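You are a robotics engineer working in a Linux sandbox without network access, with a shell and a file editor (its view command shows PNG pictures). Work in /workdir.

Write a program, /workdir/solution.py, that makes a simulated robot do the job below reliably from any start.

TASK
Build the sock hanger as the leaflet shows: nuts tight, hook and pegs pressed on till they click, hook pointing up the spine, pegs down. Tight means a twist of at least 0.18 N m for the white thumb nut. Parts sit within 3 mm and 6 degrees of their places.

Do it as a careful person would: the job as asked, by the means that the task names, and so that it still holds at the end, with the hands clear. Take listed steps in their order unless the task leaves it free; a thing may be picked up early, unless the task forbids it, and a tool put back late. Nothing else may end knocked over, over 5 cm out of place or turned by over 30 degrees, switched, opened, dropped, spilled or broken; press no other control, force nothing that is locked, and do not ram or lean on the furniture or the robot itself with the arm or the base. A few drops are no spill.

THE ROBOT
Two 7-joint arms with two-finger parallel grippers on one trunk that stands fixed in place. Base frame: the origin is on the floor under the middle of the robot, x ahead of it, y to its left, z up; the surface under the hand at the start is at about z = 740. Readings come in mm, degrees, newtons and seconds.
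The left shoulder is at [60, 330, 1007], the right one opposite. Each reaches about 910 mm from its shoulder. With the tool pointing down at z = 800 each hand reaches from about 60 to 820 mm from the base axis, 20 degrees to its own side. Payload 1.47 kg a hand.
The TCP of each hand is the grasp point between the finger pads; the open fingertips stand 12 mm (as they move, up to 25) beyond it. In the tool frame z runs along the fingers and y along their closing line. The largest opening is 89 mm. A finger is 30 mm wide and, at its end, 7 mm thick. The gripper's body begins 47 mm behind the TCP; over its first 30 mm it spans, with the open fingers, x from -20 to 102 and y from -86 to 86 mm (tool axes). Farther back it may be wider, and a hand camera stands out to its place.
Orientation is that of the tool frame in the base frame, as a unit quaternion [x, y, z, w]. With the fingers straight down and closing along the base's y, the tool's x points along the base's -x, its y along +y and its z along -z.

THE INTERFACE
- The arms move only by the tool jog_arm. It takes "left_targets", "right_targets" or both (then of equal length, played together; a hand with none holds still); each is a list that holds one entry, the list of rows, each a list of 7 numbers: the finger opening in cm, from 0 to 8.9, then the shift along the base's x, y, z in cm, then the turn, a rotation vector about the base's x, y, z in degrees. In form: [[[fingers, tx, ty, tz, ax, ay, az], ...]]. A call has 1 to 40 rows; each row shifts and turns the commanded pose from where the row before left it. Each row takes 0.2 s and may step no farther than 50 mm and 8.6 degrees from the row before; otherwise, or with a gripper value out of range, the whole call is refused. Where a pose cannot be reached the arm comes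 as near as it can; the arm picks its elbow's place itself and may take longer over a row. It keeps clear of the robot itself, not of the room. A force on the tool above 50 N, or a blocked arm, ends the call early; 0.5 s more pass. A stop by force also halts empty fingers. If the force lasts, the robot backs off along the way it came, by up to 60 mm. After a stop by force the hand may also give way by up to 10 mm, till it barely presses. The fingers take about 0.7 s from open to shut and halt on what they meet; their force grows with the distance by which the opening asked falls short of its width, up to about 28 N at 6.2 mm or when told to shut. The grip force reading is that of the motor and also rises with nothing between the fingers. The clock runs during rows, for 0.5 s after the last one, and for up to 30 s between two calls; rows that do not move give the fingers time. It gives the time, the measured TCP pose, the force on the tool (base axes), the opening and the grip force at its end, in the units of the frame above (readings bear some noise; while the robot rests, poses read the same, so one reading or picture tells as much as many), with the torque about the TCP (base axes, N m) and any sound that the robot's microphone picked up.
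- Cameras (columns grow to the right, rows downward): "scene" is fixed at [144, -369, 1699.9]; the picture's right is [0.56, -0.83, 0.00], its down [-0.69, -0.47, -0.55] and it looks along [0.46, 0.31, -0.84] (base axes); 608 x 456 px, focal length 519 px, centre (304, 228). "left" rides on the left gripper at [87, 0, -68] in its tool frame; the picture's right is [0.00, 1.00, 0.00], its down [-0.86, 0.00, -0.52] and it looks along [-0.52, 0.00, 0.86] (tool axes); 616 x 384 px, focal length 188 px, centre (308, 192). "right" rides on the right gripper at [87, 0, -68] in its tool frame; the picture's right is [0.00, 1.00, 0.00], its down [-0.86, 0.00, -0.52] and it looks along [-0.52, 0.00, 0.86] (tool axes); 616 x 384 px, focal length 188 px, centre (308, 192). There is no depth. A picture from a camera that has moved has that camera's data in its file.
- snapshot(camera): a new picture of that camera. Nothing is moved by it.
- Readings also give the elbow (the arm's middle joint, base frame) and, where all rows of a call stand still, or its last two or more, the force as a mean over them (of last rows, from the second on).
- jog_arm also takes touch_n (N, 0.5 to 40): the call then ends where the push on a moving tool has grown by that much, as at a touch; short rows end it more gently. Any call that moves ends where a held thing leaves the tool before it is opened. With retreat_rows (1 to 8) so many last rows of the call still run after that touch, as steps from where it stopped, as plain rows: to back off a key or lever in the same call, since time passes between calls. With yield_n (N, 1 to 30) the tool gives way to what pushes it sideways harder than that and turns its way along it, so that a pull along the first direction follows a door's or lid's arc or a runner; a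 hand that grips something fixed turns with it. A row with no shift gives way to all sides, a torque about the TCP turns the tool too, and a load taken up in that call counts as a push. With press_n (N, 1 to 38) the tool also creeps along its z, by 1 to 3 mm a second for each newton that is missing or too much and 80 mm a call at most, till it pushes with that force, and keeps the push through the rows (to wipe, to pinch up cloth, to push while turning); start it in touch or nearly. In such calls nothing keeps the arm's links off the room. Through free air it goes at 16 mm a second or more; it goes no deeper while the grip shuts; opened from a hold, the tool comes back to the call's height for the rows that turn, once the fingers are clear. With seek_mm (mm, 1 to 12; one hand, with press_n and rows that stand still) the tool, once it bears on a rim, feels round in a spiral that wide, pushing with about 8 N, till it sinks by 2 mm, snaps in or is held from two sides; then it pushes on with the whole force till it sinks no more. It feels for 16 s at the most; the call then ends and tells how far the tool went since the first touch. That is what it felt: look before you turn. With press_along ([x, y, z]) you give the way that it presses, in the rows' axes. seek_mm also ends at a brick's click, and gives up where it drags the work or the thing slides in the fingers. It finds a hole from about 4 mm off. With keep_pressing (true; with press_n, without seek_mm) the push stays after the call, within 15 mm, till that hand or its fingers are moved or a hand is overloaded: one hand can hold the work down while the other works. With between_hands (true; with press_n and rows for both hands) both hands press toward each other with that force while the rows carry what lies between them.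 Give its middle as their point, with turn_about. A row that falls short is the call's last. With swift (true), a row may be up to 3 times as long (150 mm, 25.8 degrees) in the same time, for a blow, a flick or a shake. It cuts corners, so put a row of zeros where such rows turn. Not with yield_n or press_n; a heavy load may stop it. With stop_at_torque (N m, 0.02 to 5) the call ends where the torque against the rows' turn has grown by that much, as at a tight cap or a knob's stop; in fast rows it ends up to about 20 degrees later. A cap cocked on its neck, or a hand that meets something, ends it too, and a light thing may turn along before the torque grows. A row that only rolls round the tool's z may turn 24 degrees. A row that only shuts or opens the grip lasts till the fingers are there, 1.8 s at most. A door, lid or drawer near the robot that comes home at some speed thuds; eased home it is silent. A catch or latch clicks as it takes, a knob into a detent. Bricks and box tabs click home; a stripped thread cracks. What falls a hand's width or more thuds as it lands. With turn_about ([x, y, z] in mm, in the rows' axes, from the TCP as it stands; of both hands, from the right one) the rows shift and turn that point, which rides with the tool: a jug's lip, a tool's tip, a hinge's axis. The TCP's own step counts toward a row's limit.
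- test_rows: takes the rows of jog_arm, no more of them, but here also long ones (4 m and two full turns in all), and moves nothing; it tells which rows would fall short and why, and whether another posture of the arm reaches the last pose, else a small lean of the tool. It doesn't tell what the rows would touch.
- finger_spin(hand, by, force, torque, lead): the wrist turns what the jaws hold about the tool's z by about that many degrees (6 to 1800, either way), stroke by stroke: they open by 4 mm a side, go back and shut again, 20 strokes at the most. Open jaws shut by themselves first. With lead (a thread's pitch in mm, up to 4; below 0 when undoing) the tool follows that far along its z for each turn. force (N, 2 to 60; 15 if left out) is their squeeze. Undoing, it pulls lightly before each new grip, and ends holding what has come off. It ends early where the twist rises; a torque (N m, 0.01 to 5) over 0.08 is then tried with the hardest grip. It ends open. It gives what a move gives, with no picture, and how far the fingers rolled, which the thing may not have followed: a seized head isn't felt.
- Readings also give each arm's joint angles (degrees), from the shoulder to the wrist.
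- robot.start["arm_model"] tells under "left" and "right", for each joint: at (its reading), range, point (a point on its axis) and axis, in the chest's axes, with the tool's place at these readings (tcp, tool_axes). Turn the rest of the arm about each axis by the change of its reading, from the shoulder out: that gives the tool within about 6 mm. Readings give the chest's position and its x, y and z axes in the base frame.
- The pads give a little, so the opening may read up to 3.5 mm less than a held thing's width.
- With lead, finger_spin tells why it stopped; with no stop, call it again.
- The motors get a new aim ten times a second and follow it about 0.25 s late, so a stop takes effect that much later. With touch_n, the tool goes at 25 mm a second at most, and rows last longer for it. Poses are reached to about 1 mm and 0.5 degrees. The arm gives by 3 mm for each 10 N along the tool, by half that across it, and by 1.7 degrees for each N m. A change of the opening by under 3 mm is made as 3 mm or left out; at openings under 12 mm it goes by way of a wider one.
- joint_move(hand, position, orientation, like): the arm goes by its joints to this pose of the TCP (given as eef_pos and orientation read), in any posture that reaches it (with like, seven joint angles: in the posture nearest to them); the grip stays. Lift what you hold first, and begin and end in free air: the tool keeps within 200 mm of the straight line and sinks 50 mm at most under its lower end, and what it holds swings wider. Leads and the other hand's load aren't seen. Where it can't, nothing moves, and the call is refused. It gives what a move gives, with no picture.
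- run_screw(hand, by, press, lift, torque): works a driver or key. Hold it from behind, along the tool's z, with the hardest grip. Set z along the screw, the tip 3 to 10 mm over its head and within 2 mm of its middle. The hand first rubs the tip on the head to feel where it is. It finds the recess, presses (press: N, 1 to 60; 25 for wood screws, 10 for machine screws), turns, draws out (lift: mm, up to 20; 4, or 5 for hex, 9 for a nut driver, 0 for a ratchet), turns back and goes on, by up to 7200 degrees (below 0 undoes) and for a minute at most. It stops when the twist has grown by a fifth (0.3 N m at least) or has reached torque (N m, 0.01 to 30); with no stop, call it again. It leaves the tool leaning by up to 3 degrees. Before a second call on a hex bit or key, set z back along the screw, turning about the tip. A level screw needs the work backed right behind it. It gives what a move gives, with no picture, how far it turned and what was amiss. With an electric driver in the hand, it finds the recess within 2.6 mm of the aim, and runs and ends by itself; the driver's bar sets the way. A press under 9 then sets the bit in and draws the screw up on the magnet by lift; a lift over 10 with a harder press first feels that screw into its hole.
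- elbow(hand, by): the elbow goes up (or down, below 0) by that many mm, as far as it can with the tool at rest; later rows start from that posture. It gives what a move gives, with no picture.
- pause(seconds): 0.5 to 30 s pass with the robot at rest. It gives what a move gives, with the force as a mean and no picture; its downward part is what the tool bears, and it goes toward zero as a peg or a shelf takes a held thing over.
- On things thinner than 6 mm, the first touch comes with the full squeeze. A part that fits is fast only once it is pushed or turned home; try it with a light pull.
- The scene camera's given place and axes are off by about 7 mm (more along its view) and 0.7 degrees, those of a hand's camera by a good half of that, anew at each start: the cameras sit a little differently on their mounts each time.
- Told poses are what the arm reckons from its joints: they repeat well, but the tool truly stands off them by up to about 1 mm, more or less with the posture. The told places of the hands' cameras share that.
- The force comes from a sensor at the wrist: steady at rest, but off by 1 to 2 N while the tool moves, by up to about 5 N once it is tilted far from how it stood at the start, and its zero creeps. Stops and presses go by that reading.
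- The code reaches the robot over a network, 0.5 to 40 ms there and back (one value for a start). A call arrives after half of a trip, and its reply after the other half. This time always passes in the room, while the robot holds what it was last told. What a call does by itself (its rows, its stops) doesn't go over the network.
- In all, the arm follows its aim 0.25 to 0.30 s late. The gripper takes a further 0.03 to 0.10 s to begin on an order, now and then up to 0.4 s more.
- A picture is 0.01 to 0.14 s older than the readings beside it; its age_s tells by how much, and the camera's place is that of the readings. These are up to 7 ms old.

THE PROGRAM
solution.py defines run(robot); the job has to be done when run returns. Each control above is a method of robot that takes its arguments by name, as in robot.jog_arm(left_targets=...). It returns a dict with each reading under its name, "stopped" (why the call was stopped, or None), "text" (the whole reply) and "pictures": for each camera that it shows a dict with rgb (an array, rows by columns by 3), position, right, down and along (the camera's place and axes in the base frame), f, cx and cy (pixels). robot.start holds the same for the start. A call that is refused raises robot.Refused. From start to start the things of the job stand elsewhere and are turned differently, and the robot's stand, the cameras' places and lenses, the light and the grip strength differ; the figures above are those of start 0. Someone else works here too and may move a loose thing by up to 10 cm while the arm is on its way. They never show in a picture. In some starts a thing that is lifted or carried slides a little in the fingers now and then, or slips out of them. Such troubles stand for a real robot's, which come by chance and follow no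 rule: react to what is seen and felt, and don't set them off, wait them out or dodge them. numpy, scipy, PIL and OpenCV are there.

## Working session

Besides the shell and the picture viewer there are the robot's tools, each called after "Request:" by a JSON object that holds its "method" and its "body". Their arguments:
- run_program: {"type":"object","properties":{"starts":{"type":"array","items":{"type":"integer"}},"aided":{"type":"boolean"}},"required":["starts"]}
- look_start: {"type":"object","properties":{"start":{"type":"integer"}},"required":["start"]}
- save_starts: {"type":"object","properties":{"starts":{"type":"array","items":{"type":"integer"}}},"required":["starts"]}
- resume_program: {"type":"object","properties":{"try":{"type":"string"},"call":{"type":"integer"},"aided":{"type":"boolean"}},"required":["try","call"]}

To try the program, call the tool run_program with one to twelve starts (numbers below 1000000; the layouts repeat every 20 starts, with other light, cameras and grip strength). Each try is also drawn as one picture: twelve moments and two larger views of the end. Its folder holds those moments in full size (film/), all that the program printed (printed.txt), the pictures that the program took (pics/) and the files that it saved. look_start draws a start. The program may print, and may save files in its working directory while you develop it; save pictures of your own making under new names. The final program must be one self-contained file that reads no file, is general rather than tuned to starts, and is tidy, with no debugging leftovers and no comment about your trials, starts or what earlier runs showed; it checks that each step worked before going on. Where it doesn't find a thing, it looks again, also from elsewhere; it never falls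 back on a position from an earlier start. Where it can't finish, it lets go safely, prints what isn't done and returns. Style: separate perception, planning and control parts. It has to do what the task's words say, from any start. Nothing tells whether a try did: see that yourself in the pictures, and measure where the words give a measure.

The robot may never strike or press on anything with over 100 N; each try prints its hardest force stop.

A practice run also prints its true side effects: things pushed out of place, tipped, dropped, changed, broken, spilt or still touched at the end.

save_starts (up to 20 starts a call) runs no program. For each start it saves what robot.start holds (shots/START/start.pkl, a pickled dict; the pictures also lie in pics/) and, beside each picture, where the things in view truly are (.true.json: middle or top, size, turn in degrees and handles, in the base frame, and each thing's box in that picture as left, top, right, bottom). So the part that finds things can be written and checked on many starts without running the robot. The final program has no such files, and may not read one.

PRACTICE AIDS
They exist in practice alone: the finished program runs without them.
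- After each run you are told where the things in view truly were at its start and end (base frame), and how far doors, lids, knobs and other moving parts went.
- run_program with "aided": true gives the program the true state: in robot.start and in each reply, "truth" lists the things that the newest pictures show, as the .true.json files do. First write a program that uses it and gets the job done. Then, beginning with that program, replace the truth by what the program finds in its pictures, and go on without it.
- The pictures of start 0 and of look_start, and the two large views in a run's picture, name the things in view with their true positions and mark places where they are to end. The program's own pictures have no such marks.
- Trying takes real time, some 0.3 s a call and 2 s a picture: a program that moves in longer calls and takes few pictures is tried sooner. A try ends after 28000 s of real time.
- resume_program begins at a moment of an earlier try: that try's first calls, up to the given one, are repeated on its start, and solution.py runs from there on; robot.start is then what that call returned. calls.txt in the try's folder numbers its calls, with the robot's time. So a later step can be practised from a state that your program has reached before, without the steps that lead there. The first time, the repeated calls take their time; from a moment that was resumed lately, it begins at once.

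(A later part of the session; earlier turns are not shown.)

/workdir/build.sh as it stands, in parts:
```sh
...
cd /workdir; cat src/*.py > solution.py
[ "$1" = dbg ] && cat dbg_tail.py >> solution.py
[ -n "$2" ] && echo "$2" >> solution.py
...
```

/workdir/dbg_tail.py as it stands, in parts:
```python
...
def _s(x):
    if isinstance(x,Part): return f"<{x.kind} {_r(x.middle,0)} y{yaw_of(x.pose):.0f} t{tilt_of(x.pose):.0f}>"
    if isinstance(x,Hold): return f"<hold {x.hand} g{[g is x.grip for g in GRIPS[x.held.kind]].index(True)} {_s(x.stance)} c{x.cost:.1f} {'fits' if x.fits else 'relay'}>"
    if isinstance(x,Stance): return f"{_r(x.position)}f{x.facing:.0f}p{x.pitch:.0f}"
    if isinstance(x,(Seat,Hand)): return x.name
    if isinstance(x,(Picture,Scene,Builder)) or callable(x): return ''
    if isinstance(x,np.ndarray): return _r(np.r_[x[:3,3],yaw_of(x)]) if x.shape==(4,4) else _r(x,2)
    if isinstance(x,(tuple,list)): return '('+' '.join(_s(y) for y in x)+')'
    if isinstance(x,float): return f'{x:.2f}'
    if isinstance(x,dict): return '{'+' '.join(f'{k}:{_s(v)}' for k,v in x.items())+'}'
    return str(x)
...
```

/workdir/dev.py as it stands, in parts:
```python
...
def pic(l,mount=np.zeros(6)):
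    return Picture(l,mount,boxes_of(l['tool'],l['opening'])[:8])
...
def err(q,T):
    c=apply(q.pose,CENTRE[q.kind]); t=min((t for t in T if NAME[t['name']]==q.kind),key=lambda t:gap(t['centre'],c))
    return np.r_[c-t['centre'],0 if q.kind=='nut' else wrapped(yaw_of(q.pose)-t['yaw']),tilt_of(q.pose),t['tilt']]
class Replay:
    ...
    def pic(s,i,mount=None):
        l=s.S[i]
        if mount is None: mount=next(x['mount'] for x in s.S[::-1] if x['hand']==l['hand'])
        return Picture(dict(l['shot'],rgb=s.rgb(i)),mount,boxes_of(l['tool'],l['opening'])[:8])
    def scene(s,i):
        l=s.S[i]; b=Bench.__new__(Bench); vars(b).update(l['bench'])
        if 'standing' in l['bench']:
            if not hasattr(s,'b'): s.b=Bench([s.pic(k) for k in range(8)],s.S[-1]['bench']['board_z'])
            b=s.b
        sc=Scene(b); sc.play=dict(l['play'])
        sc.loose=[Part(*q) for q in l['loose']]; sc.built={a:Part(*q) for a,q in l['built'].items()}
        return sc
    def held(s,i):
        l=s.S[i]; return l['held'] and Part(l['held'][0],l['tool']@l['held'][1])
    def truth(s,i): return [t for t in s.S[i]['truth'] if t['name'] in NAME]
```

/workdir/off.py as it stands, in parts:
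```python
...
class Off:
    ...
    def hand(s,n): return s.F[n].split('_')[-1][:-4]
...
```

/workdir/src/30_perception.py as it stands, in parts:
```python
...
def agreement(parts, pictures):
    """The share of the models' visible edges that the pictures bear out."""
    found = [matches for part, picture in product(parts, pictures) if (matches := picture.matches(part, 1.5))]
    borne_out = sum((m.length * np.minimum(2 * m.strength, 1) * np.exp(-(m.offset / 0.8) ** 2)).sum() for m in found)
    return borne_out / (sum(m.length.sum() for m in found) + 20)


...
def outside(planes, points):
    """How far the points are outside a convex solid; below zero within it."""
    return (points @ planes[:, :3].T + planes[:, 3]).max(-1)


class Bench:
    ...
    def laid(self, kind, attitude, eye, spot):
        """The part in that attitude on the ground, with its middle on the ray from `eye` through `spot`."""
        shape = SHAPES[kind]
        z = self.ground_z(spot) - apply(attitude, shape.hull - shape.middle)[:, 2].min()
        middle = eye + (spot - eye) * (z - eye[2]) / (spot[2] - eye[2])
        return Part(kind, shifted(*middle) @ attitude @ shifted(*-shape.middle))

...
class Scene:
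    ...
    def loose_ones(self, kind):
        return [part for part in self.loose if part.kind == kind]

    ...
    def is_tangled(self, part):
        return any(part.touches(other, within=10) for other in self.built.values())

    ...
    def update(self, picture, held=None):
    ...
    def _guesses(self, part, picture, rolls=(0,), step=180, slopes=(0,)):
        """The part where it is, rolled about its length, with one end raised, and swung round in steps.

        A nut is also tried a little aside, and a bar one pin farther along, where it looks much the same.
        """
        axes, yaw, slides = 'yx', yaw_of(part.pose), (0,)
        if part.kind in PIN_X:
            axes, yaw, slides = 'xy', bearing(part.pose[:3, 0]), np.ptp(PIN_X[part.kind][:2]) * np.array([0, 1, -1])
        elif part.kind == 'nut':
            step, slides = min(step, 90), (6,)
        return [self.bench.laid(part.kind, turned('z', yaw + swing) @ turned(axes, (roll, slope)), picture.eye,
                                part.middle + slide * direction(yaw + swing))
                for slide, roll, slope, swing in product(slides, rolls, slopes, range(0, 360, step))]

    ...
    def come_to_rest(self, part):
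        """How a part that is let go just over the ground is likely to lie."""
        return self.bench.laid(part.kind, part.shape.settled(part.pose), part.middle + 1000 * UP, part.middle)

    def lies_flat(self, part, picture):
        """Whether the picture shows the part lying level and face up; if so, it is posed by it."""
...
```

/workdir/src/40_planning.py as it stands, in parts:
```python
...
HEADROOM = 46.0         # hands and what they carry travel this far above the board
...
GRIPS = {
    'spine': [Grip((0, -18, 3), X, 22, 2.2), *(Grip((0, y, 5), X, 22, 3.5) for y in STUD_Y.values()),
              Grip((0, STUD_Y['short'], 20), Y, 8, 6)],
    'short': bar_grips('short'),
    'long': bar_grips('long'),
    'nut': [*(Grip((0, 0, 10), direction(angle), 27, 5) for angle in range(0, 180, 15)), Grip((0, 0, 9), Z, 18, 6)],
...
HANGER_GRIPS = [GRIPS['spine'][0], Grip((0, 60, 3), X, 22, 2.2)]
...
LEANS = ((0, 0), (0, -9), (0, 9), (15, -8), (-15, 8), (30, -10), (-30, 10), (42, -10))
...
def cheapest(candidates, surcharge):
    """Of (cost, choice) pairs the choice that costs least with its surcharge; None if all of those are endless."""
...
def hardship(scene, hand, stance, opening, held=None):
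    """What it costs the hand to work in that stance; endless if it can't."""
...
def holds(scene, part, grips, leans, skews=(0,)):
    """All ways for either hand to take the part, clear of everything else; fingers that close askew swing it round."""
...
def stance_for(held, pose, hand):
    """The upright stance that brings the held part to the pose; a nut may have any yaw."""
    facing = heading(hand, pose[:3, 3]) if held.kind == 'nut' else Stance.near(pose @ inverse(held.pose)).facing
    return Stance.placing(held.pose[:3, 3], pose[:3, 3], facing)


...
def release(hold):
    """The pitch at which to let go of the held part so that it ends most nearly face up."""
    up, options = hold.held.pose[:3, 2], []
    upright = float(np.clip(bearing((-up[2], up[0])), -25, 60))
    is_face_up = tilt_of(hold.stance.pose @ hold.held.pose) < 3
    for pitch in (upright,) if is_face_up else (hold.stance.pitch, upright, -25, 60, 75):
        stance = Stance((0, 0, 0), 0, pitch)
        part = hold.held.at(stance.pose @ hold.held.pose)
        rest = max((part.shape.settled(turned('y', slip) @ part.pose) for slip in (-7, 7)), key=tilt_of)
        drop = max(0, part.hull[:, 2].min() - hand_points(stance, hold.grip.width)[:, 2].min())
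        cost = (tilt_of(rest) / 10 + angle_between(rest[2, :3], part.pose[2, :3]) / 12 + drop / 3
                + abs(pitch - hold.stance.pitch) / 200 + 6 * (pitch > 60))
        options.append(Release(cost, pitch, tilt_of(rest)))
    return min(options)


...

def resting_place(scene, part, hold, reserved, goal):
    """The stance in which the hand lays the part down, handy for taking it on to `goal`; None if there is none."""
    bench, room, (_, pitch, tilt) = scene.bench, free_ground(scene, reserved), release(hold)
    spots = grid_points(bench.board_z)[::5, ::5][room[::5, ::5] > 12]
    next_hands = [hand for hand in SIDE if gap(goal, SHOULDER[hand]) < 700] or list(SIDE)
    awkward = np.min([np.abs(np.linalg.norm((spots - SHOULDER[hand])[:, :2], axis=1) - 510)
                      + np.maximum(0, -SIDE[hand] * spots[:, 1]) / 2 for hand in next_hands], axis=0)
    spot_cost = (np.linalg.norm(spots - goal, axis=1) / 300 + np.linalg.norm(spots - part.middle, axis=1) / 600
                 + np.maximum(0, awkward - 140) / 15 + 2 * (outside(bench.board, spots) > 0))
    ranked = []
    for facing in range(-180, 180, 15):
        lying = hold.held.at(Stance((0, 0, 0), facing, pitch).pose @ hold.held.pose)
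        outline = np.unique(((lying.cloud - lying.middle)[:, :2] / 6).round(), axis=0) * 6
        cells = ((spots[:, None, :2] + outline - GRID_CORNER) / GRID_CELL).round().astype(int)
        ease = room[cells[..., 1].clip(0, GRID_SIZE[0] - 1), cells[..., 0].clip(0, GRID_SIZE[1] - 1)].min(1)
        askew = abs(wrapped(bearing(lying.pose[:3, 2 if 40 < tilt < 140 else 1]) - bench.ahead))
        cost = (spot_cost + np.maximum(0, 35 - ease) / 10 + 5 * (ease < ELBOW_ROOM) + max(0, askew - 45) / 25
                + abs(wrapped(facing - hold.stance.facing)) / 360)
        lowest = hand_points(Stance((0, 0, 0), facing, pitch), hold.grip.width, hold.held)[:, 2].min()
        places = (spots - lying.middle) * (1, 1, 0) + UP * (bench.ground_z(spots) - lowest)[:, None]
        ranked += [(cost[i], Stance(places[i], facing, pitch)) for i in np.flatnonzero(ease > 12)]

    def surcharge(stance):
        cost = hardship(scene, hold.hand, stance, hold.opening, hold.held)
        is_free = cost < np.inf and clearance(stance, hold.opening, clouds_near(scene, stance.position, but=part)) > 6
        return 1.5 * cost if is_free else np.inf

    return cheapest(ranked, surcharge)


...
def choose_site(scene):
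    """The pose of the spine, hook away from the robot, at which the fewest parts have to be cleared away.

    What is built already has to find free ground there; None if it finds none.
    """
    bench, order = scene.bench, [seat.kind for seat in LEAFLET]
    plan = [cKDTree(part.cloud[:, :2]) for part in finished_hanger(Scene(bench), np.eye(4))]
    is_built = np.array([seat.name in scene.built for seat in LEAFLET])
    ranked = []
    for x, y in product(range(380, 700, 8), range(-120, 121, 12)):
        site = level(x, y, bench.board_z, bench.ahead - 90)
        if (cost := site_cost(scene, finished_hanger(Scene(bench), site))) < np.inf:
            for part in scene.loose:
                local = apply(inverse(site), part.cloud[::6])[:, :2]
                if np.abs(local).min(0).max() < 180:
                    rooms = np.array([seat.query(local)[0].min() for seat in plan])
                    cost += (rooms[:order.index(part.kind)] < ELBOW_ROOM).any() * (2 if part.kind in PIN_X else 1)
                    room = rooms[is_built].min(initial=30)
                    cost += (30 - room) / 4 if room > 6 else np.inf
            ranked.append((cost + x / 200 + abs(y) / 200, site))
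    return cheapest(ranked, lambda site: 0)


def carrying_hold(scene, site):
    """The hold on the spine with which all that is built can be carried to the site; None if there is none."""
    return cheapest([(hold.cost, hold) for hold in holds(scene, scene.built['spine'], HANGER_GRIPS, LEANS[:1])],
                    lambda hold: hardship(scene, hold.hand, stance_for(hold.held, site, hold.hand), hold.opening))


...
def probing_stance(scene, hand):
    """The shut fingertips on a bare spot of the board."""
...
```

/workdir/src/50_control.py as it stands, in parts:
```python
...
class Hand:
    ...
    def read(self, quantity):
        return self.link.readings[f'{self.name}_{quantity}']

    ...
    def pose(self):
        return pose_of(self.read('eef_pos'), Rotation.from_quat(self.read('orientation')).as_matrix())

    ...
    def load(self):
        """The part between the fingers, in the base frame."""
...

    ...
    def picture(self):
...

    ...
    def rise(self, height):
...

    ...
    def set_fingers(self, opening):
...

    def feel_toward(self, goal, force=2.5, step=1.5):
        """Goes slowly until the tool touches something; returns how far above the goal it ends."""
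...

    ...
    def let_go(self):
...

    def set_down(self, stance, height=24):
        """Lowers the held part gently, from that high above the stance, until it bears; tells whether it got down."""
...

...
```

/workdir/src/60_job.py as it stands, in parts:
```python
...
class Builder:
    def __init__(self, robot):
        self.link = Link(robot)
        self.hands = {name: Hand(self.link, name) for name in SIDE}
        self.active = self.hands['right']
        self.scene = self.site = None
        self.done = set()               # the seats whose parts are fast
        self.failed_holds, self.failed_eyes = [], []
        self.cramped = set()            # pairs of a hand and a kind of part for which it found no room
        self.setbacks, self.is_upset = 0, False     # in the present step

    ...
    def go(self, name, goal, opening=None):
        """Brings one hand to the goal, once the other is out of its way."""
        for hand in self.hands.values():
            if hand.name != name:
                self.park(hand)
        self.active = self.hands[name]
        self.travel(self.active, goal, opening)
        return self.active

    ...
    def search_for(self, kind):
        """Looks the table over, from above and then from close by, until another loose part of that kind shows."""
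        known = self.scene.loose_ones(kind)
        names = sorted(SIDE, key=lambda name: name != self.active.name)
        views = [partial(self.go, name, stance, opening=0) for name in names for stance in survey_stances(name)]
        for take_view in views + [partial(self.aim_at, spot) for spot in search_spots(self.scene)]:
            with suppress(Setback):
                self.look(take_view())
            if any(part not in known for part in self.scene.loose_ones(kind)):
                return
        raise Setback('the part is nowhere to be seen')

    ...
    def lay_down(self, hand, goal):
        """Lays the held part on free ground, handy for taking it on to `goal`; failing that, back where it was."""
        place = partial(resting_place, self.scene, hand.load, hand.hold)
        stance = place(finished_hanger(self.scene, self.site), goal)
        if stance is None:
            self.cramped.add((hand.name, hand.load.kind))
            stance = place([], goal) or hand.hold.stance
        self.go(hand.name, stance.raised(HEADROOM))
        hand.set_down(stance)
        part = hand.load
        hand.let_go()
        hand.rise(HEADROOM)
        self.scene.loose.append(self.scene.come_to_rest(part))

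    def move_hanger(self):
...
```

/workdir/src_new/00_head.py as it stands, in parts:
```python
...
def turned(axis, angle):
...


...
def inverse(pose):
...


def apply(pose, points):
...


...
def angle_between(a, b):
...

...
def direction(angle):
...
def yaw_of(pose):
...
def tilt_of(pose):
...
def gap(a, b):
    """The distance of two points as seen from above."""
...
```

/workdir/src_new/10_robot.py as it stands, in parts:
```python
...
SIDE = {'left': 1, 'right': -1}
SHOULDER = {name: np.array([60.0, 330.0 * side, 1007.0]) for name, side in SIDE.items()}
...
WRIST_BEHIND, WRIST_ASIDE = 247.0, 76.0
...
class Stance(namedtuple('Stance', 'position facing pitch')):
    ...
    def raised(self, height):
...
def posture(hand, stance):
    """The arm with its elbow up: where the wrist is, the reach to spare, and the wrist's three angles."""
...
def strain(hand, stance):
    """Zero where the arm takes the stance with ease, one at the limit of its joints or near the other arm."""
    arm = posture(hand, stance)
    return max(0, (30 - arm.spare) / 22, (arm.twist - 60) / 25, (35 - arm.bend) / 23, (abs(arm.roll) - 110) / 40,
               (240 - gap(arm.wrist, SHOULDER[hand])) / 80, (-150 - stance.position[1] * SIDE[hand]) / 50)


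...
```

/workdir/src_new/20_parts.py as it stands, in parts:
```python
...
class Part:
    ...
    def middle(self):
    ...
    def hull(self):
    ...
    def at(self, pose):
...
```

```bash
cd /workdir && python3 - <<'E'
import pickle,numpy as np
S=pickle.load(open('runs/039_start106/shots.pkl','rb'))
for i in range(126,140):
    print(i,S[i]['call'],round(S[i]['t']),S[i]['hand'],S[i]['opening'],sorted(tuple(int(v) for v in t['centre'])+(t.get('tilt'),) for t in S[i]['truth'] if 'peg' in t['name'] and t['centre'][1]>-140 and t['centre'][0]>470 or t['centre'][2]>790 and 'peg' in t['name']))
E
awk '$1>1404 && $1<1480' runs/039_start106/trace.txt | grep -v "swing_to\|aim_at\|joint_move" | sed 's/(<spine.*) \[/.. [/' | cut -c1-190 | tail -52
```

```text
126 587 1394 right 32.0 [(588, 61, 756, 0), (588, 117, 756, 0), (767, -62, 756, 0)]
127 595 1405 right 0.0 [(588, 61, 756, 0), (588, 117, 756, 0), (615, -23, 766, 162), (767, -62, 756, 0)]
128 597 1408 right 0.0 [(588, 61, 756, 0), (588, 117, 756, 0), (615, -23, 766, 162), (767, -62, 756, 0)]
129 600 1415 left 0.0 [(588, 61, 756, 0), (588, 117, 756, 0), (615, -23, 766, 162), (767, -62, 756, 0)]
130 602 1420 left 77.2 [(588, 61, 756, 0), (588, 117, 756, 0), (615, -23, 766, 162), (767, -62, 756, 0)]
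131 604 1423 left 0.0 [(588, 61, 756, 0), (588, 117, 756, 0), (615, -23, 766, 162), (767, -62, 756, 0)]
132 606 1427 left 0.0 [(588, 61, 756, 0), (588, 117, 756, 0), (615, -23, 766, 162), (767, -62, 756, 0)]
133 608 1434 left 24.8 [(588, 61, 756, 0), (588, 117, 756, 0), (615, -23, 766, 162), (767, -62, 756, 0)]
134 623 1464 right 32.0 [(462, 397, 953, 149), (588, 61, 756, 0), (588, 117, 756, 0), (767, -62, 756, 0)]
135 629 1472 right 18.9 [(462, 397, 953, 149), (587, -37, 779, 0), (588, 61, 756, 0), (588, 117, 756, 0), (767, -62, 756, 0)]
136 636 1496 right 31.6 [(462, 397, 953, 149), (588, -34, 757, 2), (588, 62, 756, 0), (588, 118, 756, 0), (767, -62, 756, 0)]
137 645 1509 right 32.0 [(462, 397, 953, 149), (587, -35, 756, 0), (588, 62, 756, 0), (588, 118, 756, 0), (767, -62, 756, 0)]
138 653 1521 right 18.9 [(462, 396, 953, 149), (586, -91, 779, 0), (587, -35, 756, 0), (588, 62, 756, 0), (588, 118, 756, 0), (767, -62, 756, 0)]
139 660 1545 right 31.6 [(462, 396, 953, 149), (584, 118, 756, 0), (585, -34, 756, 0), (585, 62, 756, 0), (586, -90, 757, 2), (767, -62, 756, 0)]
 1434.2     #608 picture 133 left
 1434.2     scene  frame[0.7,0.4,-0.0] err[0.4,-0.4,-0.3,0.4]tt0 play[-0.4,0.0]
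 1434.2     > examine ( <peg [616,-25,765] y-83 t162> )
 1434.2     < examine  -> None <peg [616,-24,765] y-83 t162> err[0.8,-1.3,-1.4,-179.0]tt162 agr0.66
 1434.2     > grasp (left <hold left g2 [596.6,-26.7,783.7]f6p-15 c21.1 relay>)
 1436.5       #609 jog_arm left 2  [596.5,-26.9,805.8] F [0.0,0.3,0.0] w 24.8 q [37,58,-14,55,20,81,29]    
 1438.3         #610 jog_arm left 6 {'touch_n': 4} [596.2,-27.0,783.3] F [0.0,0.5,-0.1] w 24.8 q [37,60,-13,56,21,79,29]    
 1438.3       = feel_toward (left [596.6,-26.7,783.7]f6p-15) -> -0.44 
 1439.2       #611 jog_arm left 1  [596.3,-26.8,783.3] F [-0.1,0.6,0.0] w 14.0 q [37,60,-13,56,21,79,29]    
 1440.4       #612 jog_arm left 3  [596.2,-27.2,829.1] F [-0.3,0.1,-0.5] w 14.0 q [37,57,-13,54,20,84,30]    
 1440.4     < grasp  -> None 
 1440.4   < take  -> left 
 1440.4   > lay_down ( left [613.52,-36.58,750.25])
 1440.4     = resting_place ( <peg [616,-25,811] y-83 t162> <hold left g2 [596.6,-26.7,783.7]f6p-15 c21.1 relay> .. [613.52,-36.58,750.25]) -> [580.3,-161.4,775.8]f30p60 
 1443.9     #613 jog_arm left 13  [580.0,-161.0,822.7] F [-0.1,0.4,-0.3] w 14.0 q [85,76,-54,62,-9,58,98]    
 1443.9     > set_down (left [580.3,-161.4,775.8]f30p60)
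 1444.9       #614 jog_arm left 2  [580.8,-160.6,799.4] F [-0.1,0.6,-0.2] w 14.0 q [85,78,-54,61,-9,57,100]    
 1449.1         #615 jog_arm left 18 {'touch_n': 2.5} [580.6,-161.3,775.5] F [0.1,0.6,0.3] w 14.0 q [83,81,-53,58,-8,58,102]  stopped in row 18 (left hand): the force on the tool changed by 
 1449.1       = feel_toward (left [580.3,-161.4,772.8]f30p60) -> 2.66 
 1449.1     < set_down  -> True 
 1450.1     #616 jog_arm left 1  [580.5,-161.4,775.5] F [-0.2,0.4,0.0] w 24.8 q [83,81,-53,58,-8,58,102]    
 1451.2     #617 jog_arm left 3  [580.4,-161.4,821.4] F [0.0,0.3,-0.7] w 24.8 q [85,76,-54,61,-9,58,99]    
 1451.2   < lay_down  -> None 
 1451.2   = next_part ( peg 3 of the short bar [604.0,0.0,750.2,-90.0] ) -> (<peg [540,-278,756] y-13 t0> [614.4,-36.2,750.2,-89.9]) 
 1451.2   > take ( <peg [540,-278,756] y-13 t0> [614.4,-36.2,750.2,-89.9])
 1455.1     #618 jog_arm left 13  [470.6,189.6,1040.3] F [0.1,0.5,-0.1] w 12.0 q [93,-24,-63,114,-21,78,36]    
 1456.1     #619 jog_arm left 2  [470.5,189.5,1072.9] F [-0.3,0.8,-0.6] w 12.0 q [93,-22,-62,108,-20,83,36]    
 1460.3     #621 jog_arm left 9  [490.3,400.4,989.9] F [-0.4,0.3,-0.4] w 12.0 q [28,-9,-36,121,-6,66,-5]    
 1463.5     #622 jog_arm right 13  [542.5,-265.8,823.5] F [0.2,0.8,0.7] w 32.0 q [36,17,-30,123,13,43,-78]    
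 1463.5     #623 picture 134 right
 1463.5     > examine ( <peg [541,-277,756] y-13 t0> )
 1463.5     < examine  -> None <peg [541,-277,756] y-13 t0> err[0.7,0.5,0.2,0.3]tt0 agr0.60
 1463.5     > grasp (right <hold right g0 [543.5,-264.1,777.0]f77p0 c-0.2 fits>)
 1464.7       #624 jog_arm right 2  [544.0,-264.1,798.5] F [0.1,0.7,0.9] w 32.0 q [38,21,-30,124,16,39,-81]    
 1466.5         #625 jog_arm right 6 {'touch_n': 4} [543.2,-264.0,777.3] F [0.2,0.9,0.7] w 32.0 q [36,24,-28,124,19,36,-83]    
 1466.5       = feel_toward (right [543.5,-264.1,777.0]f77p0) -> 0.26 
 1467.4       #626 jog_arm right 1  [543.1,-264.0,777.3] F [0.0,0.8,0.8] w 18.9 q [36,24,-28,124,19,36,-83]    
 1468.6       #627 jog_arm right 3  [543.5,-264.5,823.7] F [0.0,0.9,0.4] w 18.9 q [38,18,-31,123,14,43,-80]    
 1468.6     < grasp  -> None 
 1468.6   < take  -> right 
 1468.6   > put_in ( right peg 3 of the short bar)
 1468.6     > line_up ( right peg 3 of the short bar)
 1471.8       #628 jog_arm right 13  [600.7,-36.2,800.5] F [0.0,0.9,0.5] w 18.9 q [56,44,-35,90,29,55,12]    
 1471.8       #629 picture 135 right
 1471.8       = refit_held (<peg [-13,0,21] y-90 t180> [600.7,-36.2,800.5,-180.0] ) -> <peg [-11,0,22] y-90 t179> d[1.5,0.1,-0.3] tilt1.2 agr0.47 err[2.5,0.6,0.3,-0.7]tt0
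 1471.8       scene  -<peg [600,-150,782] y107 t90> frame[0.9,0.8,-0.1] err[1.2,0.4,-0.3,0.4]tt0 play[-0.4,0.0]
 1471.8       = locate_seat ( peg 3 of the short bar ) -> [614.8,-35.3,750.2,-90.0] 
 1471.8     < line_up  -> [600.3,-35.1,777.0]f-0p0 
 1471.8     > slip_on (right [600.3,-35.1,777.0]f-0p0 (9.50 1.50))
 1473.8       #630 jog_arm right 2  [600.9,-35.4,790.1] F [0.0,0.9,0.6] w 18.9 q [55,46,-34,89,30,55,12]    
 1475.4         #631 jog_arm right 10 {'touch_n': 2.5} [601.5,-34.8,786.1] F [0.0,0.8,0.4] w 18.9 q [54,46,-34,88,30,55,12]  stopped in row 6 (right hand): the force on the tool changed by a
 1475.4       = feel_toward (right [600.3,-35.1,775.5]f-0p0) -> 10.62 
```

```bash
cd /workdir && cp -r src src_039 && python3 - <<'E'
import re
def sub(f,a,b):
    s=open(f).read(); assert s.count(a)==1,(f,a,s.count(a)); open(f,'w').write(s.replace(a,b))
R,P,PL,C,J='src/10_robot.py','src/30_perception.py','src/40_planning.py','src/50_control.py','src/60_job.py'
sub(R,'''    arm = posture(hand, stance)
    return max(0, (30 - arm.spare) / 22, (arm.twist - 60) / 25, (35 - arm.bend) / 23, (abs(arm.roll) - 110) / 40,
               (240 - gap(arm.wrist, SHOULDER[hand])) / 80, (-150 - stance.position[1] * SIDE[hand]) / 50)''',
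'''    arm = posture(hand, stance)
    across = max(-SIDE[hand] * apply(stance.pose, [(0, 0, 0), (0, 0, -1.6 * WRIST_BEHIND)])[:, 1])
    return max(0, (30 - arm.spare) / 22, (arm.twist - 60) / 25, (35 - arm.bend) / 23, (abs(arm.roll) - 110) / 40,
               (240 - gap(arm.wrist, SHOULDER[hand])) / 80, (across - 150) / 50)''')
sub(P,'''        A nut is also tried a little aside, and a bar one pin farther along, where it looks much the same.
''','''        A nut is also tried a little aside, and the spine or a bar farther along, where it looks much the same.
''')
sub(P,'''            step, slides = min(step, 90), (6,)
''','''            step, slides = min(step, 90), (6,)
        elif part.kind == 'spine':
            slides = (0, 18, -18, 36, -36)
''')
sub(P,'''        return [self.bench.laid(part.kind, turned('z', yaw + swing) @ turned(axes, (roll, slope)), picture.eye,
                                part.middle + slide * direction(yaw + swing))''',
'''        along = yaw + 90 * (axes == 'yx')
        return [self.bench.laid(part.kind, turned('z', yaw + swing) @ turned(axes, (roll, slope)), picture.eye,
                                part.middle + slide * direction(along + swing))''')
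sub(PL,'''        cost = (tilt_of(rest) / 10 + angle_between(rest[2, :3], part.pose[2, :3]) / 12 + drop / 3
                + abs(pitch - hold.stance.pitch) / 200 + 6 * (pitch > 60))''',
'''        is_on_end = np.ptp(part.at(rest).hull[:, 2]) > HEADROOM
        cost = (tilt_of(rest) / 10 + angle_between(rest[2, :3], part.pose[2, :3]) / 12 + drop / 3
                + abs(pitch - hold.stance.pitch) / 200 + 6 * (pitch > 60) + 20 * is_on_end)''')
sub(PL,'''def resting_place(scene, part, hold, reserved, goal):
    """The stance in which the hand lays the part down, handy for taking it on to `goal`; None if there is none."""
''','''def resting_place(scene, part, hold, shunned, reserved, goal):
    """The stance in which the hand lays the part down, handy for taking it on to `goal`; None if there is none."""
''')
sub(PL,'''                 + np.maximum(0, awkward - 140) / 15 + 2 * (outside(bench.board, spots) > 0))
''','''                 + np.maximum(0, awkward - 140) / 15 + 2 * (outside(bench.board, spots) > 0)
                 + 8 * sum(np.linalg.norm(spots - spot, axis=1) < 100 for spot in shunned))
''')
sub(PL,'''    for x, y in product(range(380, 700, 8), range(-120, 121, 12)):''',
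'''    breadth = 336 if 'hook' in scene.built else 120     # only the nuts need both hands
    for x, y in product(range(380, 700, 8), range(-breadth, breadth + 1, 12)):''')
sub(PL,'''    """The hold on the spine with which all that is built can be carried to the site; None if there is none."""
    return cheapest([(hold.cost, hold) for hold in holds(scene, scene.built['spine'], HANGER_GRIPS, LEANS[:1])],
                    lambda hold: hardship(scene, hold.hand, stance_for(hold.held, site, hold.hand), hold.opening))''',
'''    """The hold on the spine, or on a tight nut, with which all that is built can be carried to the site; or None."""
    spine = scene.built['spine']
    ranked = [(hold.cost, hold) for hold in holds(scene, spine, HANGER_GRIPS, LEANS[:1])]
    for nut in (part for part in scene.built.values() if part.kind == 'nut' and 'hook' in scene.built):
        ranked += [(hold.cost + 2, hold._replace(held=spine.at(hold.held.pose @ inverse(nut.pose) @ spine.pose)))
                   for hold in holds(scene, nut, GRIPS['nut'][:-1], LEANS[:1])]
    return cheapest(ranked,
                    lambda hold: hardship(scene, hold.hand, stance_for(hold.held, site, hold.hand), hold.opening))''')
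sub(J,'''        self.failed_holds, self.failed_eyes = [], []
''','''        self.failed_holds, self.failed_eyes, self.failed_spots = [], [], []
''')
sub(J,'''        place = partial(resting_place, self.scene, hand.load, hand.hold)
''','''        place = partial(resting_place, self.scene, hand.load, hand.hold, self.failed_spots)
''')
sub(J,'''        self.go(hand.name, stance.raised(HEADROOM))
        hand.set_down(stance)
        part = hand.load
        hand.let_go()
        hand.rise(HEADROOM)
        self.scene.loose.append(self.scene.come_to_rest(part))
''','''        self.failed_spots.append(stance.position)
        self.go(hand.name, stance.raised(HEADROOM))
        hand.set_down(stance)
        self.failed_spots.pop()
        part = hand.load
        hand.let_go()
        self.scene.loose.append(self.scene.come_to_rest(part))
        hand.rise(max(HEADROOM, np.ptp(part.hull[:, 2]) + 10))

    def empty(self, hand):
        """Lets go, on bare ground, of whatever the shut fingers have caught unawares."""
        if hand.opening == 0 and hand.width > 4 and not hand.hold:
            stance = probing_stance(self.scene, hand.name)
            self.go(hand.name, stance.raised(2 * HEADROOM)).feel_toward(stance.raised(15), step=4)
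            hand.set_fingers(50)
            hand.rise(2 * HEADROOM)
''')
sub(J,'''        known = self.scene.loose_ones(kind)
        names =''','''        for hand in self.hands.values():
            self.empty(hand)
        known = self.scene.loose_ones(kind)
        names =''')
sub('dbg_tail.py',"g{[g is x.grip for g in GRIPS[x.held.kind]].index(True)}","g{([g is x.grip for g in GRIPS[x.held.kind]]+[True]).index(True)}")
E
./build.sh && python3 unused.py; cat dev.py | head -70; cat reg.py
```

```text
2406 solution.py
[] []
"""development helpers: loads the sources and replays logged pictures"""
import glob,pickle,time
for f in sorted(glob.glob('/workdir/src/*.py')): exec(compile(open(f).read(),f,'exec'))
from mont import mont
np.set_printoptions(suppress=True,precision=2,linewidth=200)
NAME={'white hanger spine':'spine','long teal bar':'long','short teal bar':'short','pink hanger peg':'peg','white hanger hook':'hook','white thumb nut':'nut'}
CENTRE=dict(spine=(0,0,13.5),long=(0,-6,7),short=(0,-6,7),peg=(0,-25.7,6),hook=(0,33,8),nut=(0,0,9))
def boxes_of(tool,opening):
    return [apply(tool,np.array(list(product(*b.T)))) for b in gripper_boxes(opening)]
def pic(l,mount=np.zeros(6)):
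    return Picture(l,mount,boxes_of(l['tool'],l['opening'])[:8])
def overlay(parts,p,rgb,size=300,pad=12):
    ms=[m for q in parts if (m:=p.matches(q,1.5))]
    if not ms: return np.zeros((10,10,3),np.uint8)
    uv=np.vstack([m.pixels for m in ms])
    x0,y0=np.maximum(uv.min(0)-pad,0).astype(int); x1,y1=(uv.max(0)+pad).astype(int)
    im=(255*(rgb[y0:y1,x0:x1]/255.)**.65).astype(np.uint8); s=size/max(im.shape[:2])
    im=cv2.resize(im,None,fx=s,fy=s,interpolation=cv2.INTER_CUBIC)
    for m in ms:
        for q,o,w in zip(m.pixels,m.offset,m.strength):
            cv2.circle(im,tuple((((q-(x0,y0)+.5)*s-.5)*8).round().astype(int)),7,(0,255,0) if w>.2 and abs(o)<.8 else (255,0,0),-1,cv2.LINE_AA,3)
    return im
def draw_bench(b,parts=(),s=.4):
    im=np.full((int(1000*s),int(1800*s),3),255,np.uint8)
    X,Y=np.meshgrid(1120-np.arange(im.shape[0])/s,900-np.arange(im.shape[1])/s,indexing='ij'); P=np.dstack([X,Y,0*X+b.table_z])
    im[outside(b.table,P)<0]=(220,190,130); im[outside(b.board,P)<0]=(60,60,70)
    for pl in b.leaflets+b.walls: im[outside(pl,P)<0]//=np.array([1,2,2],np.uint8)
    for q in parts:
        for body in q.bodies: fill(im,np.c_[(900-body[:,1])*s,(1120-body[:,0])*s],dict(pink=(255,60,160),teal=(0,200,180),white=(255,255,255))[q.shape.colour])
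    return im
def truths(L):
    T={}
    for l in L:
        for t in l['truth'] or []:
            if t['name'] in NAME: T[t['name'],tuple(np.round(np.array(t['centre'])/6))]=t
    return list(T.values())
def err(q,T):
    c=apply(q.pose,CENTRE[q.kind]); t=min((t for t in T if NAME[t['name']]==q.kind),key=lambda t:gap(t['centre'],c))
    return np.r_[c-t['centre'],0 if q.kind=='nut' else wrapped(yaw_of(q.pose)-t['yaw']),tilt_of(q.pose),t['tilt']]
class Replay:
    def __init__(s,d):
        s.d=d if d.startswith('runs') else sorted(glob.glob(f'runs/*{d}'))[-1]; s.S=pickle.load(open(s.d+'/shots.pkl','rb'))
        s.F=[f for f in sorted(glob.glob(s.d+'/pics/*.png')) if '/000_' not in f]
        assert len(s.F)==len(s.S),(len(s.F),len(s.S))
    def rgb(s,i): return cv2.imread(s.F[i])[...,::-1]
    def pic(s,i,mount=None):
        l=s.S[i]
        if mount is None: mount=next(x['mount'] for x in s.S[::-1] if x['hand']==l['hand'])
        return Picture(dict(l['shot'],rgb=s.rgb(i)),mount,boxes_of(l['tool'],l['opening'])[:8])
    def scene(s,i):
        l=s.S[i]; b=Bench.__new__(Bench); vars(b).update(l['bench'])
        if 'standing' in l['bench']:
            if not hasattr(s,'b'): s.b=Bench([s.pic(k) for k in range(8)],s.S[-1]['bench']['board_z'])
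            b=s.b
        sc=Scene(b); sc.play=dict(l['play'])
        sc.loose=[Part(*q) for q in l['loose']]; sc.built={a:Part(*q) for a,q in l['built'].items()}
        return sc
    def held(s,i):
        l=s.S[i]; return l['held'] and Part(l['held'][0],l['tool']@l['held'][1])
    def truth(s,i): return [t for t in s.S[i]['truth'] if t['name'] in NAME]
import sys,re
SRC,OUT=sys.argv[1:3]
exec(open('dev.py').read().replace('/workdir/src/',f'/workdir/{SRC}/'))
cv2.setNumThreads(1)
out={}
runs=sorted(glob.glob('runs/032_*'))+['runs/037_start100','runs/037_start107']+sorted(glob.glob('runs/024_*'))
for d in runs:
    R=Replay(d)
    last=[]
    for line in open(d+'/trace.txt'):
        if m:=re.search(r'#\d+ picture (\d+)',line): last.append(int(m[1]))
        if m:=re.search(r'> examine \( ?<(\w+) \[([-\d,]+)\]',line): kind,mid=m[1],np.array(m[2].split(','),float)
        if '= find_attitude' in line:
            sc=R.scene(last[-1]); q=min(sc.loose_ones(kind),key=lambda q:gap(q.middle,mid)); P=[R.pic(i) for i in last[-3:]]
            ok=sc.find_attitude(q,P); T=[t for i in last[-3:] for t in R.truth(i) if NAME[t['name']]==kind]
            out[d,'att',last[-1]]=(kind,ok,q.pose,merit(q,[sc._without_built(p,q.shape.colour) for p in P]),err(q,T) if T else None)
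    if '024_' in d: continue
    P=[R.pic(i) for i in range(8)]; sc=Scene(Bench(P,750.))
    for p in P: sc.update(p)
    T=[t for i in range(8) for t in R.truth(i)]
    out[d,'survey',0]=[(q.kind,err(q,T) if any(NAME[t['name']]==q.kind for t in T) else None) for q in sc.loose]
    for i in range(16,len(R.S),4):
        if R.S[i]['bench'] is None: continue
        sc=R.scene(i); t=time.process_time(); sc.update(R.pic(i),R.held(i))
        out[d,'upd',i]=([(q.kind,q.pose) for q in sc.loose],sc.built['spine'].pose if sc.built else None,time.process_time()-t,R.truth(i))
    pickle.dump(out,open(OUT,'wb'))
pickle.dump(out,open(OUT,'wb')); print('done')
```

```bash
cd /workdir && sed -i "s/along = yaw + 90 \* (axes == 'yx')/along = yaw + 90 * (part.kind == 'spine')/" src/30_perception.py && sed -i "s|s.F=\[f for f in sorted(glob.glob(s.d+'/pics/\*.png')) if|s.F=[f for f in sorted(glob.glob(s.d+'/pics/*.png'),key=lambda f:int(f.split('/')[-1].split('_')[0])) if|" dev.py && cat > t33.py <<'E'
exec(open('dev.py').read())
R=Replay('runs/039_start115')
for i in (28,29,30,31):
    sc=R.scene(i); t=time.time(); p=R.pic(i); sc.update(p)
    for q in sc.loose_ones('spine'):
        e0=err(q,R.truth(i)) if any('spine' in t['name'] for t in R.truth(i)) else None
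        f=sc.lies_flat(q,p) if i>=30 else None
        print(i,e0,f,err(q,R.truth(i)),round(agreement([q],[p]),2),round(time.time()-t,1))
for r in (118,103,112,119):
    R=Replay(f'runs/039_start{r}'); i=len(R.S)-1; sc=R.scene(i); t=time.time()
    print(r,[(q.kind,q.middle.round(),round(yaw_of(q.pose)),round(tilt_of(q.pose)),q.examined,sc.is_tangled(q)) for q in sc.loose][:4], sc.built['spine'].pose[:3,3])
    site=choose_site(sc); print('  site',None if site is None else site[:3,3],round(time.time()-t,1))
    if site is not None:
        h=carrying_hold(sc,site); print('  hold',h and (h.hand,h.grip,h.stance,h.cost),round(time.time()-t,1))
E
python3 t33.py; grep -n "move_hanger\|choose_site\|carrying_hold" runs/039_start118/trace.txt | tail -8 | cut -c1-160
```

```text
28 [34.87 -7.44  0.25 -0.68  0.    0.  ] None [34.87 -7.44  0.25 -0.68  0.    0.  ] 0.38 0.5
29 [29.44 -6.02  0.25 -0.26  0.    0.  ] None [29.44 -6.02  0.25 -0.26  0.    0.  ] 0.41 1.0
30 [-0.03 -0.1   0.25 -0.26  0.    0.  ] True [-0.03 -0.11  0.25 -0.26  0.    0.  ] 0.74 0.9
31 [ 25.38  -5.57   0.25 179.75   0.     0.  ] True [-10.43   2.24   0.25 179.71   0.     0.  ] 0.55 0.9
118 [('peg', array([515., 126., 765.]), -80, 103, False, True)] [556.31  95.38 750.55]
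  site [556.   -60.   750.55] 0.5
  hold ('left', Grip(point=(0, 0, 10), across=array([0., 1., 0.]), width=27, below=5), Stance(position=array([582.31,  95.36, 794.66]), facing=-90.05091201052669, pitch=0), np.float64(0.0)) 0.9
103 [('peg', array([560.,   9., 766.]), -75, 89, False, True), ('peg', array([537., 114., 755.]), -119, 87, False, True)] [557.22  36.03 749.55]
  site [ 556.   -144.    749.55] 0.6
  hold ('left', Grip(point=(0, 0, 10), across=array([0., 1., 0.]), width=27, below=5), Stance(position=array([495.27,  38.54, 793.66]), facing=-92.32026558215972, pitch=0), np.float64(0.0)) 1.0
112 [('peg', array([ 672., -351.,  749.]), 43, 10, False, False), ('peg', array([519., -19., 760.]), -93, 89, False, True), ('peg', array([ 672., -351.,  749.]), 43, 9, False, False)] [547.3  -47.76 749.55]
  site [ 556.   -192.    749.55] 0.6
  hold ('right', Grip(point=(0, 0, 10), across=array([0., 1., 0.]), width=27, below=5), Stance(position=array([573.3 , -48.13, 793.66]), facing=89.19611612129574, pitch=0), np.float64(0.0)) 0.9
119 [('peg', array([ 618., -162.,  756.]), 87, 0, False, False), ('peg', array([769., -68., 756.]), 23, 0, False, False), ('peg', array([ 722., -130.,  756.]), -91, 0, False, False), ('peg', array([ 721., -182.,  756.]), -91, 0, False, False)] [608.22   1.37 749.95]
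  site [604.    12.   749.95] 0.6
  hold ('left', Grip(point=(0, 60, 3), across=array([1., 0., 0.]), width=22, below=2.2), Stance(position=array([668.22,   0.52, 776.01]), facing=-0.8122142658160669, pitch=0), np.float64(1.5750000000000024)) 0.6
2324: 1989.8   > move_hanger ()
2330: 1991.6     = choose_site () -> [556.0,-60.0,750.5,-90.0] 
2331: 1991.6     = carrying_hold ( [556.0,-60.0,750.5,-90.0]) -> None 
2332: 1991.6   < move_hanger  -> None 
2364: 2011.0   > move_hanger ()
2370: 2012.8     = choose_site () -> [556.0,-60.0,750.5,-90.0] 
2371: 2012.8     = carrying_hold ( [556.0,-60.0,750.5,-90.0]) -> None 
2372: 2012.8   < move_hanger  -> None 
```

```bash
cd /workdir && grep -n "scene.*[+-]<peg \[6[5-9].,-3[3-7]" runs/039_start112/trace.txt | cut -c1-260 | head; python3 - <<'E'
exec(open('dev.py').read())
# doubles in all logged runs
for d in sorted(glob.glob('runs/03[279]_*')):
    try: S=pickle.load(open(d+'/shots.pkl','rb'))
    except: continue
    first=None;n=0
    for i,s in enumerate(S):
        L=[Part(*q) for q in s['loose'] or []]
        if any(a.kind==b.kind and gap(a.middle,b.middle)<8 for k,a in enumerate(L) for b in L[:k]):
            n+=1; first=first or i
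    if n: print(d,first,n,len(S))
E
sed -n 215,330p src/30_perception.py
```

```text
36:   32.4   scene  +<peg [676,-353,746] y42 t0> err[4.3,-2.0,-4.0,-0.5]tt9 +<peg [597,-397,746] y129 t0> err[0.2,-1.7,0.0,0.1]tt0 +<peg [563,-231,756] y-14 t0> err[0.2,1.2,0.0,0.1]tt0 +<peg [523,-348,746] y-140 t0> err[-0.9,-2.5,-5.0,4.8]tt19 +<peg [429,-290,
47:   48.6   scene  +<peg [677,-353,745] y42 t0> err[4.5,-2.1,-4.5,-0.5]tt9 +<peg [597,-397,745] y129 t0> err[0.3,-1.9,-0.5,0.1]tt0 +<peg [563,-231,755] y-14 t0> err[0.2,1.3,-0.5,0.1]tt0 +<peg [523,-349,745] y-140 t0> err[-0.9,-2.6,-5.5,4.9]tt19 +<peg [429,-29
74:   87.5   scene  +<peg [673,-352,745] y42 t0> err[0.5,-1.2,-4.5,-0.9]tt9 +<peg [664,-225,755] y-171 t0> err[-2.1,-0.5,-0.5,0.3]tt0 +<peg [595,-395,745] y129 t0> err[-2.4,0.0,-0.5,0.1]tt0 +<peg [561,-232,755] y-14 t0> err[-1.5,0.5,-0.5,0.1]tt0 +<peg [521,-34
1027: 1091.8     scene  +<peg [655,-340,755] y-133 t0> err[-17.6,11.5,5.5,-175.5]tt9
runs/039_start103 73 3 402
runs/039_start112 159 300 459
    sight = (part.middle - pictures[0].eye) / (part.middle - pictures[0].eye)[2]
    moved = [part.at(shifted(*sight * height) @ part.pose) for height in (0, 4, -4, 8, -8, 12, -12, 17)]
    part.pose = max(moved, key=lambda guess: sum(picture.overlap(guess) for picture in pictures[1:])).pose


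def agreement(parts, pictures):
    """The share of the models' visible edges that the pictures bear out."""
    found = [matches for part, picture in product(parts, pictures) if (matches := picture.matches(part, 1.5))]
    borne_out = sum((m.length * np.minimum(2 * m.strength, 1) * np.exp(-(m.offset / 0.8) ** 2)).sum() for m in found)
    return borne_out / (sum(m.length.sum() for m in found) + 20)


def ring_evidence(part, picture):
    """Above zero where a peg's spring ring cuts across the pink of its handles as it should, below where it doesn't."""
    sight = picture.eye - part.middle
    if part.kind != 'peg' or picture.blur(part.middle) > 1.3 or sight @ part.pose[:3, 2] < 0.6 * np.linalg.norm(sight):
        return 0.0
    handles = np.array([[(side * 5.3, -26.7, 11.4), (side * 4.85, -29.3, 11.4), (side * 4.4, -31.9, 11.4)]
                        for side in (-1, 1)])
    before, crossing, after = sample(picture.signals['pink'], picture.project(apply(part.pose, handles))).mean(0)
    dip = 1 - 2 * crossing / max(before + after, 0.1)
    return float(np.clip(2 * (dip - 0.12), -0.2, 0.2))


def hole_evidence(part, picture):
    """Above zero where the end of a nut that faces the camera is open or closed as it should be, else below."""
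    facing = unit(picture.eye - part.middle) @ part.pose[:3, 2]
    if part.kind != 'nut' or picture.blur(part.middle) > 1.5 or abs(facing) < 0.5:
        return 0.0
    rings = np.insert([arc(0, 0, radius, count=12) for radius in (2, 7)], 2, 18.0 * (facing > 0), axis=2)
    middle, rim = sample(picture.signals['shade'], picture.project(apply(part.pose, rings)))
    return float(np.clip(np.median(rim) - np.percentile(middle, 25) - 0.3, -0.15, 0.15) * -np.sign(facing))


def merit(part, pictures):
    marks = max((ring_evidence(part, picture) + hole_evidence(part, picture) for picture in pictures), key=abs)
    return agreement([part], pictures) + np.mean([picture.overlap(part) for picture in pictures]) + marks


def best_fit(guesses, pictures, freedom):
    for guess in guesses:
        slide_onto_colour([guess], pictures[0])
        fit([guess], pictures, freedom)
    return max(guesses, key=lambda guess: merit(guess, pictures))


def refit_held(held, tool, picture):
    """The part between the fingers, in the tool frame, as the picture shows it; None if it doesn't."""
    guesses = [held.at(tool @ shifted(x=slide) @ held.pose) for slide in (0, 5, -5, 10, -10)]
    for guess in guesses:
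        fit([guess], [picture], IN_HAND, axes=tool[:3, :3])
    best = max(guesses, key=lambda guess: agreement([guess], [picture]) + 0.05 * (guess is guesses[0]))
    return held.at(inverse(tool) @ best.pose) if agreement([best], [picture]) > 0.75 * SURE else None


@cache
def stencils(kind, cell):
    """The part's outline from above, about its middle, at yaws fine enough for a first guess."""
    shape = SHAPES[kind]
    half = int(shape.radius / cell) + 1
    found = []
    for yaw in np.linspace(0, 360, 1 if kind == 'nut' else 2 * int(shape.radius * 0.45), endpoint=False):
        stencil = np.zeros((2 * half + 1, 2 * half + 1), np.float32)
        for body in shape.bodies:
            fill(stencil, apply(turned('z', yaw), body - shape.middle)[:, :2] / cell + half, 1)
        found.append((yaw, stencil))
    return found


def explain_blob(picture, blob, kinds, bench, cell=2.5):
    """The parts, lying flat, whose outlines make up a blob of their colour."""
    z = bench.board_z + 3
    spots = picture.ground(np.argwhere(blob)[:, ::-1], z)
    margin = max(SHAPES[kind].radius for kind in kinds) + 10
    low, high = spots.min(0) - margin, spots.max(0) + margin
    x, y = np.meshgrid(np.arange(low[0], high[0], cell), np.arange(low[1], high[1], cell))
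    cells = np.dstack([x, y, np.full_like(x, z)])
    votes = sample(np.where(blob, 1, -0.7 * picture.clear).astype(np.float32), picture.project(cells))
    parts = []
    while len(parts) < 4:
        ranked = []
        for kind in kinds:
            for yaw, stencil in stencils(kind, cell):
                _, score, _, (column, row) = cv2.minMaxLoc(cv2.matchTemplate(votes, stencil, cv2.TM_CCORR))
                if score > 0.2 * stencil.sum():
                    ranked.append((score, kind, yaw, row, column, stencil))
        if not ranked:
            break
        _, kind, yaw, row, column, stencil = max(ranked, key=lambda entry: entry[0])
        size = len(stencil)
        votes[row:row + size, column:column + size][cv2.dilate(stencil, square(5)) > 0] = -0.2
        guesses = [bench.laid(kind, turned('z', yaw + flip), picture.eye, cells[row + size // 2, column + size // 2])
                   for flip in (0, 180)]
        parts.append(best_fit(guesses, [picture], LYING))
    return parts


def sightings(pictures, parts):
    """Which points of which part show where in which picture, however far off the camera's told place is."""
    found = []
    for (view, picture), (index, part) in product(enumerate(pictures), enumerate(parts)):
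        if picture.blur(part.middle) < 2.6 and picture.shows(part) > 0.45:
            guesses = [part.at(shifted(z=z) @ part.pose) for z in (-6, 0, 6)]
            fitted = best_fit(guesses, [picture], UNCALIBRATED)
            if agreement([fitted], [picture]) > 0.5:
                edges = picture.matches(fitted, 1.5)
                found.append((view, index, apply(inverse(fitted.pose), edges.points),
                              edges.pixels + edges.normals * edges.offset[:, None], edges.normals,
                              0.5 * np.sqrt(edges.strength * edges.length)))
    return found


def calibrate(pictures, parts):
    """A camera's true seat on its hand, from level parts that it saw from several sides; None if it saw too few."""
    def residuals(values):
        slacks, places = np.split(values[6:].reshape(-1, 3), [len(pictures)])
```

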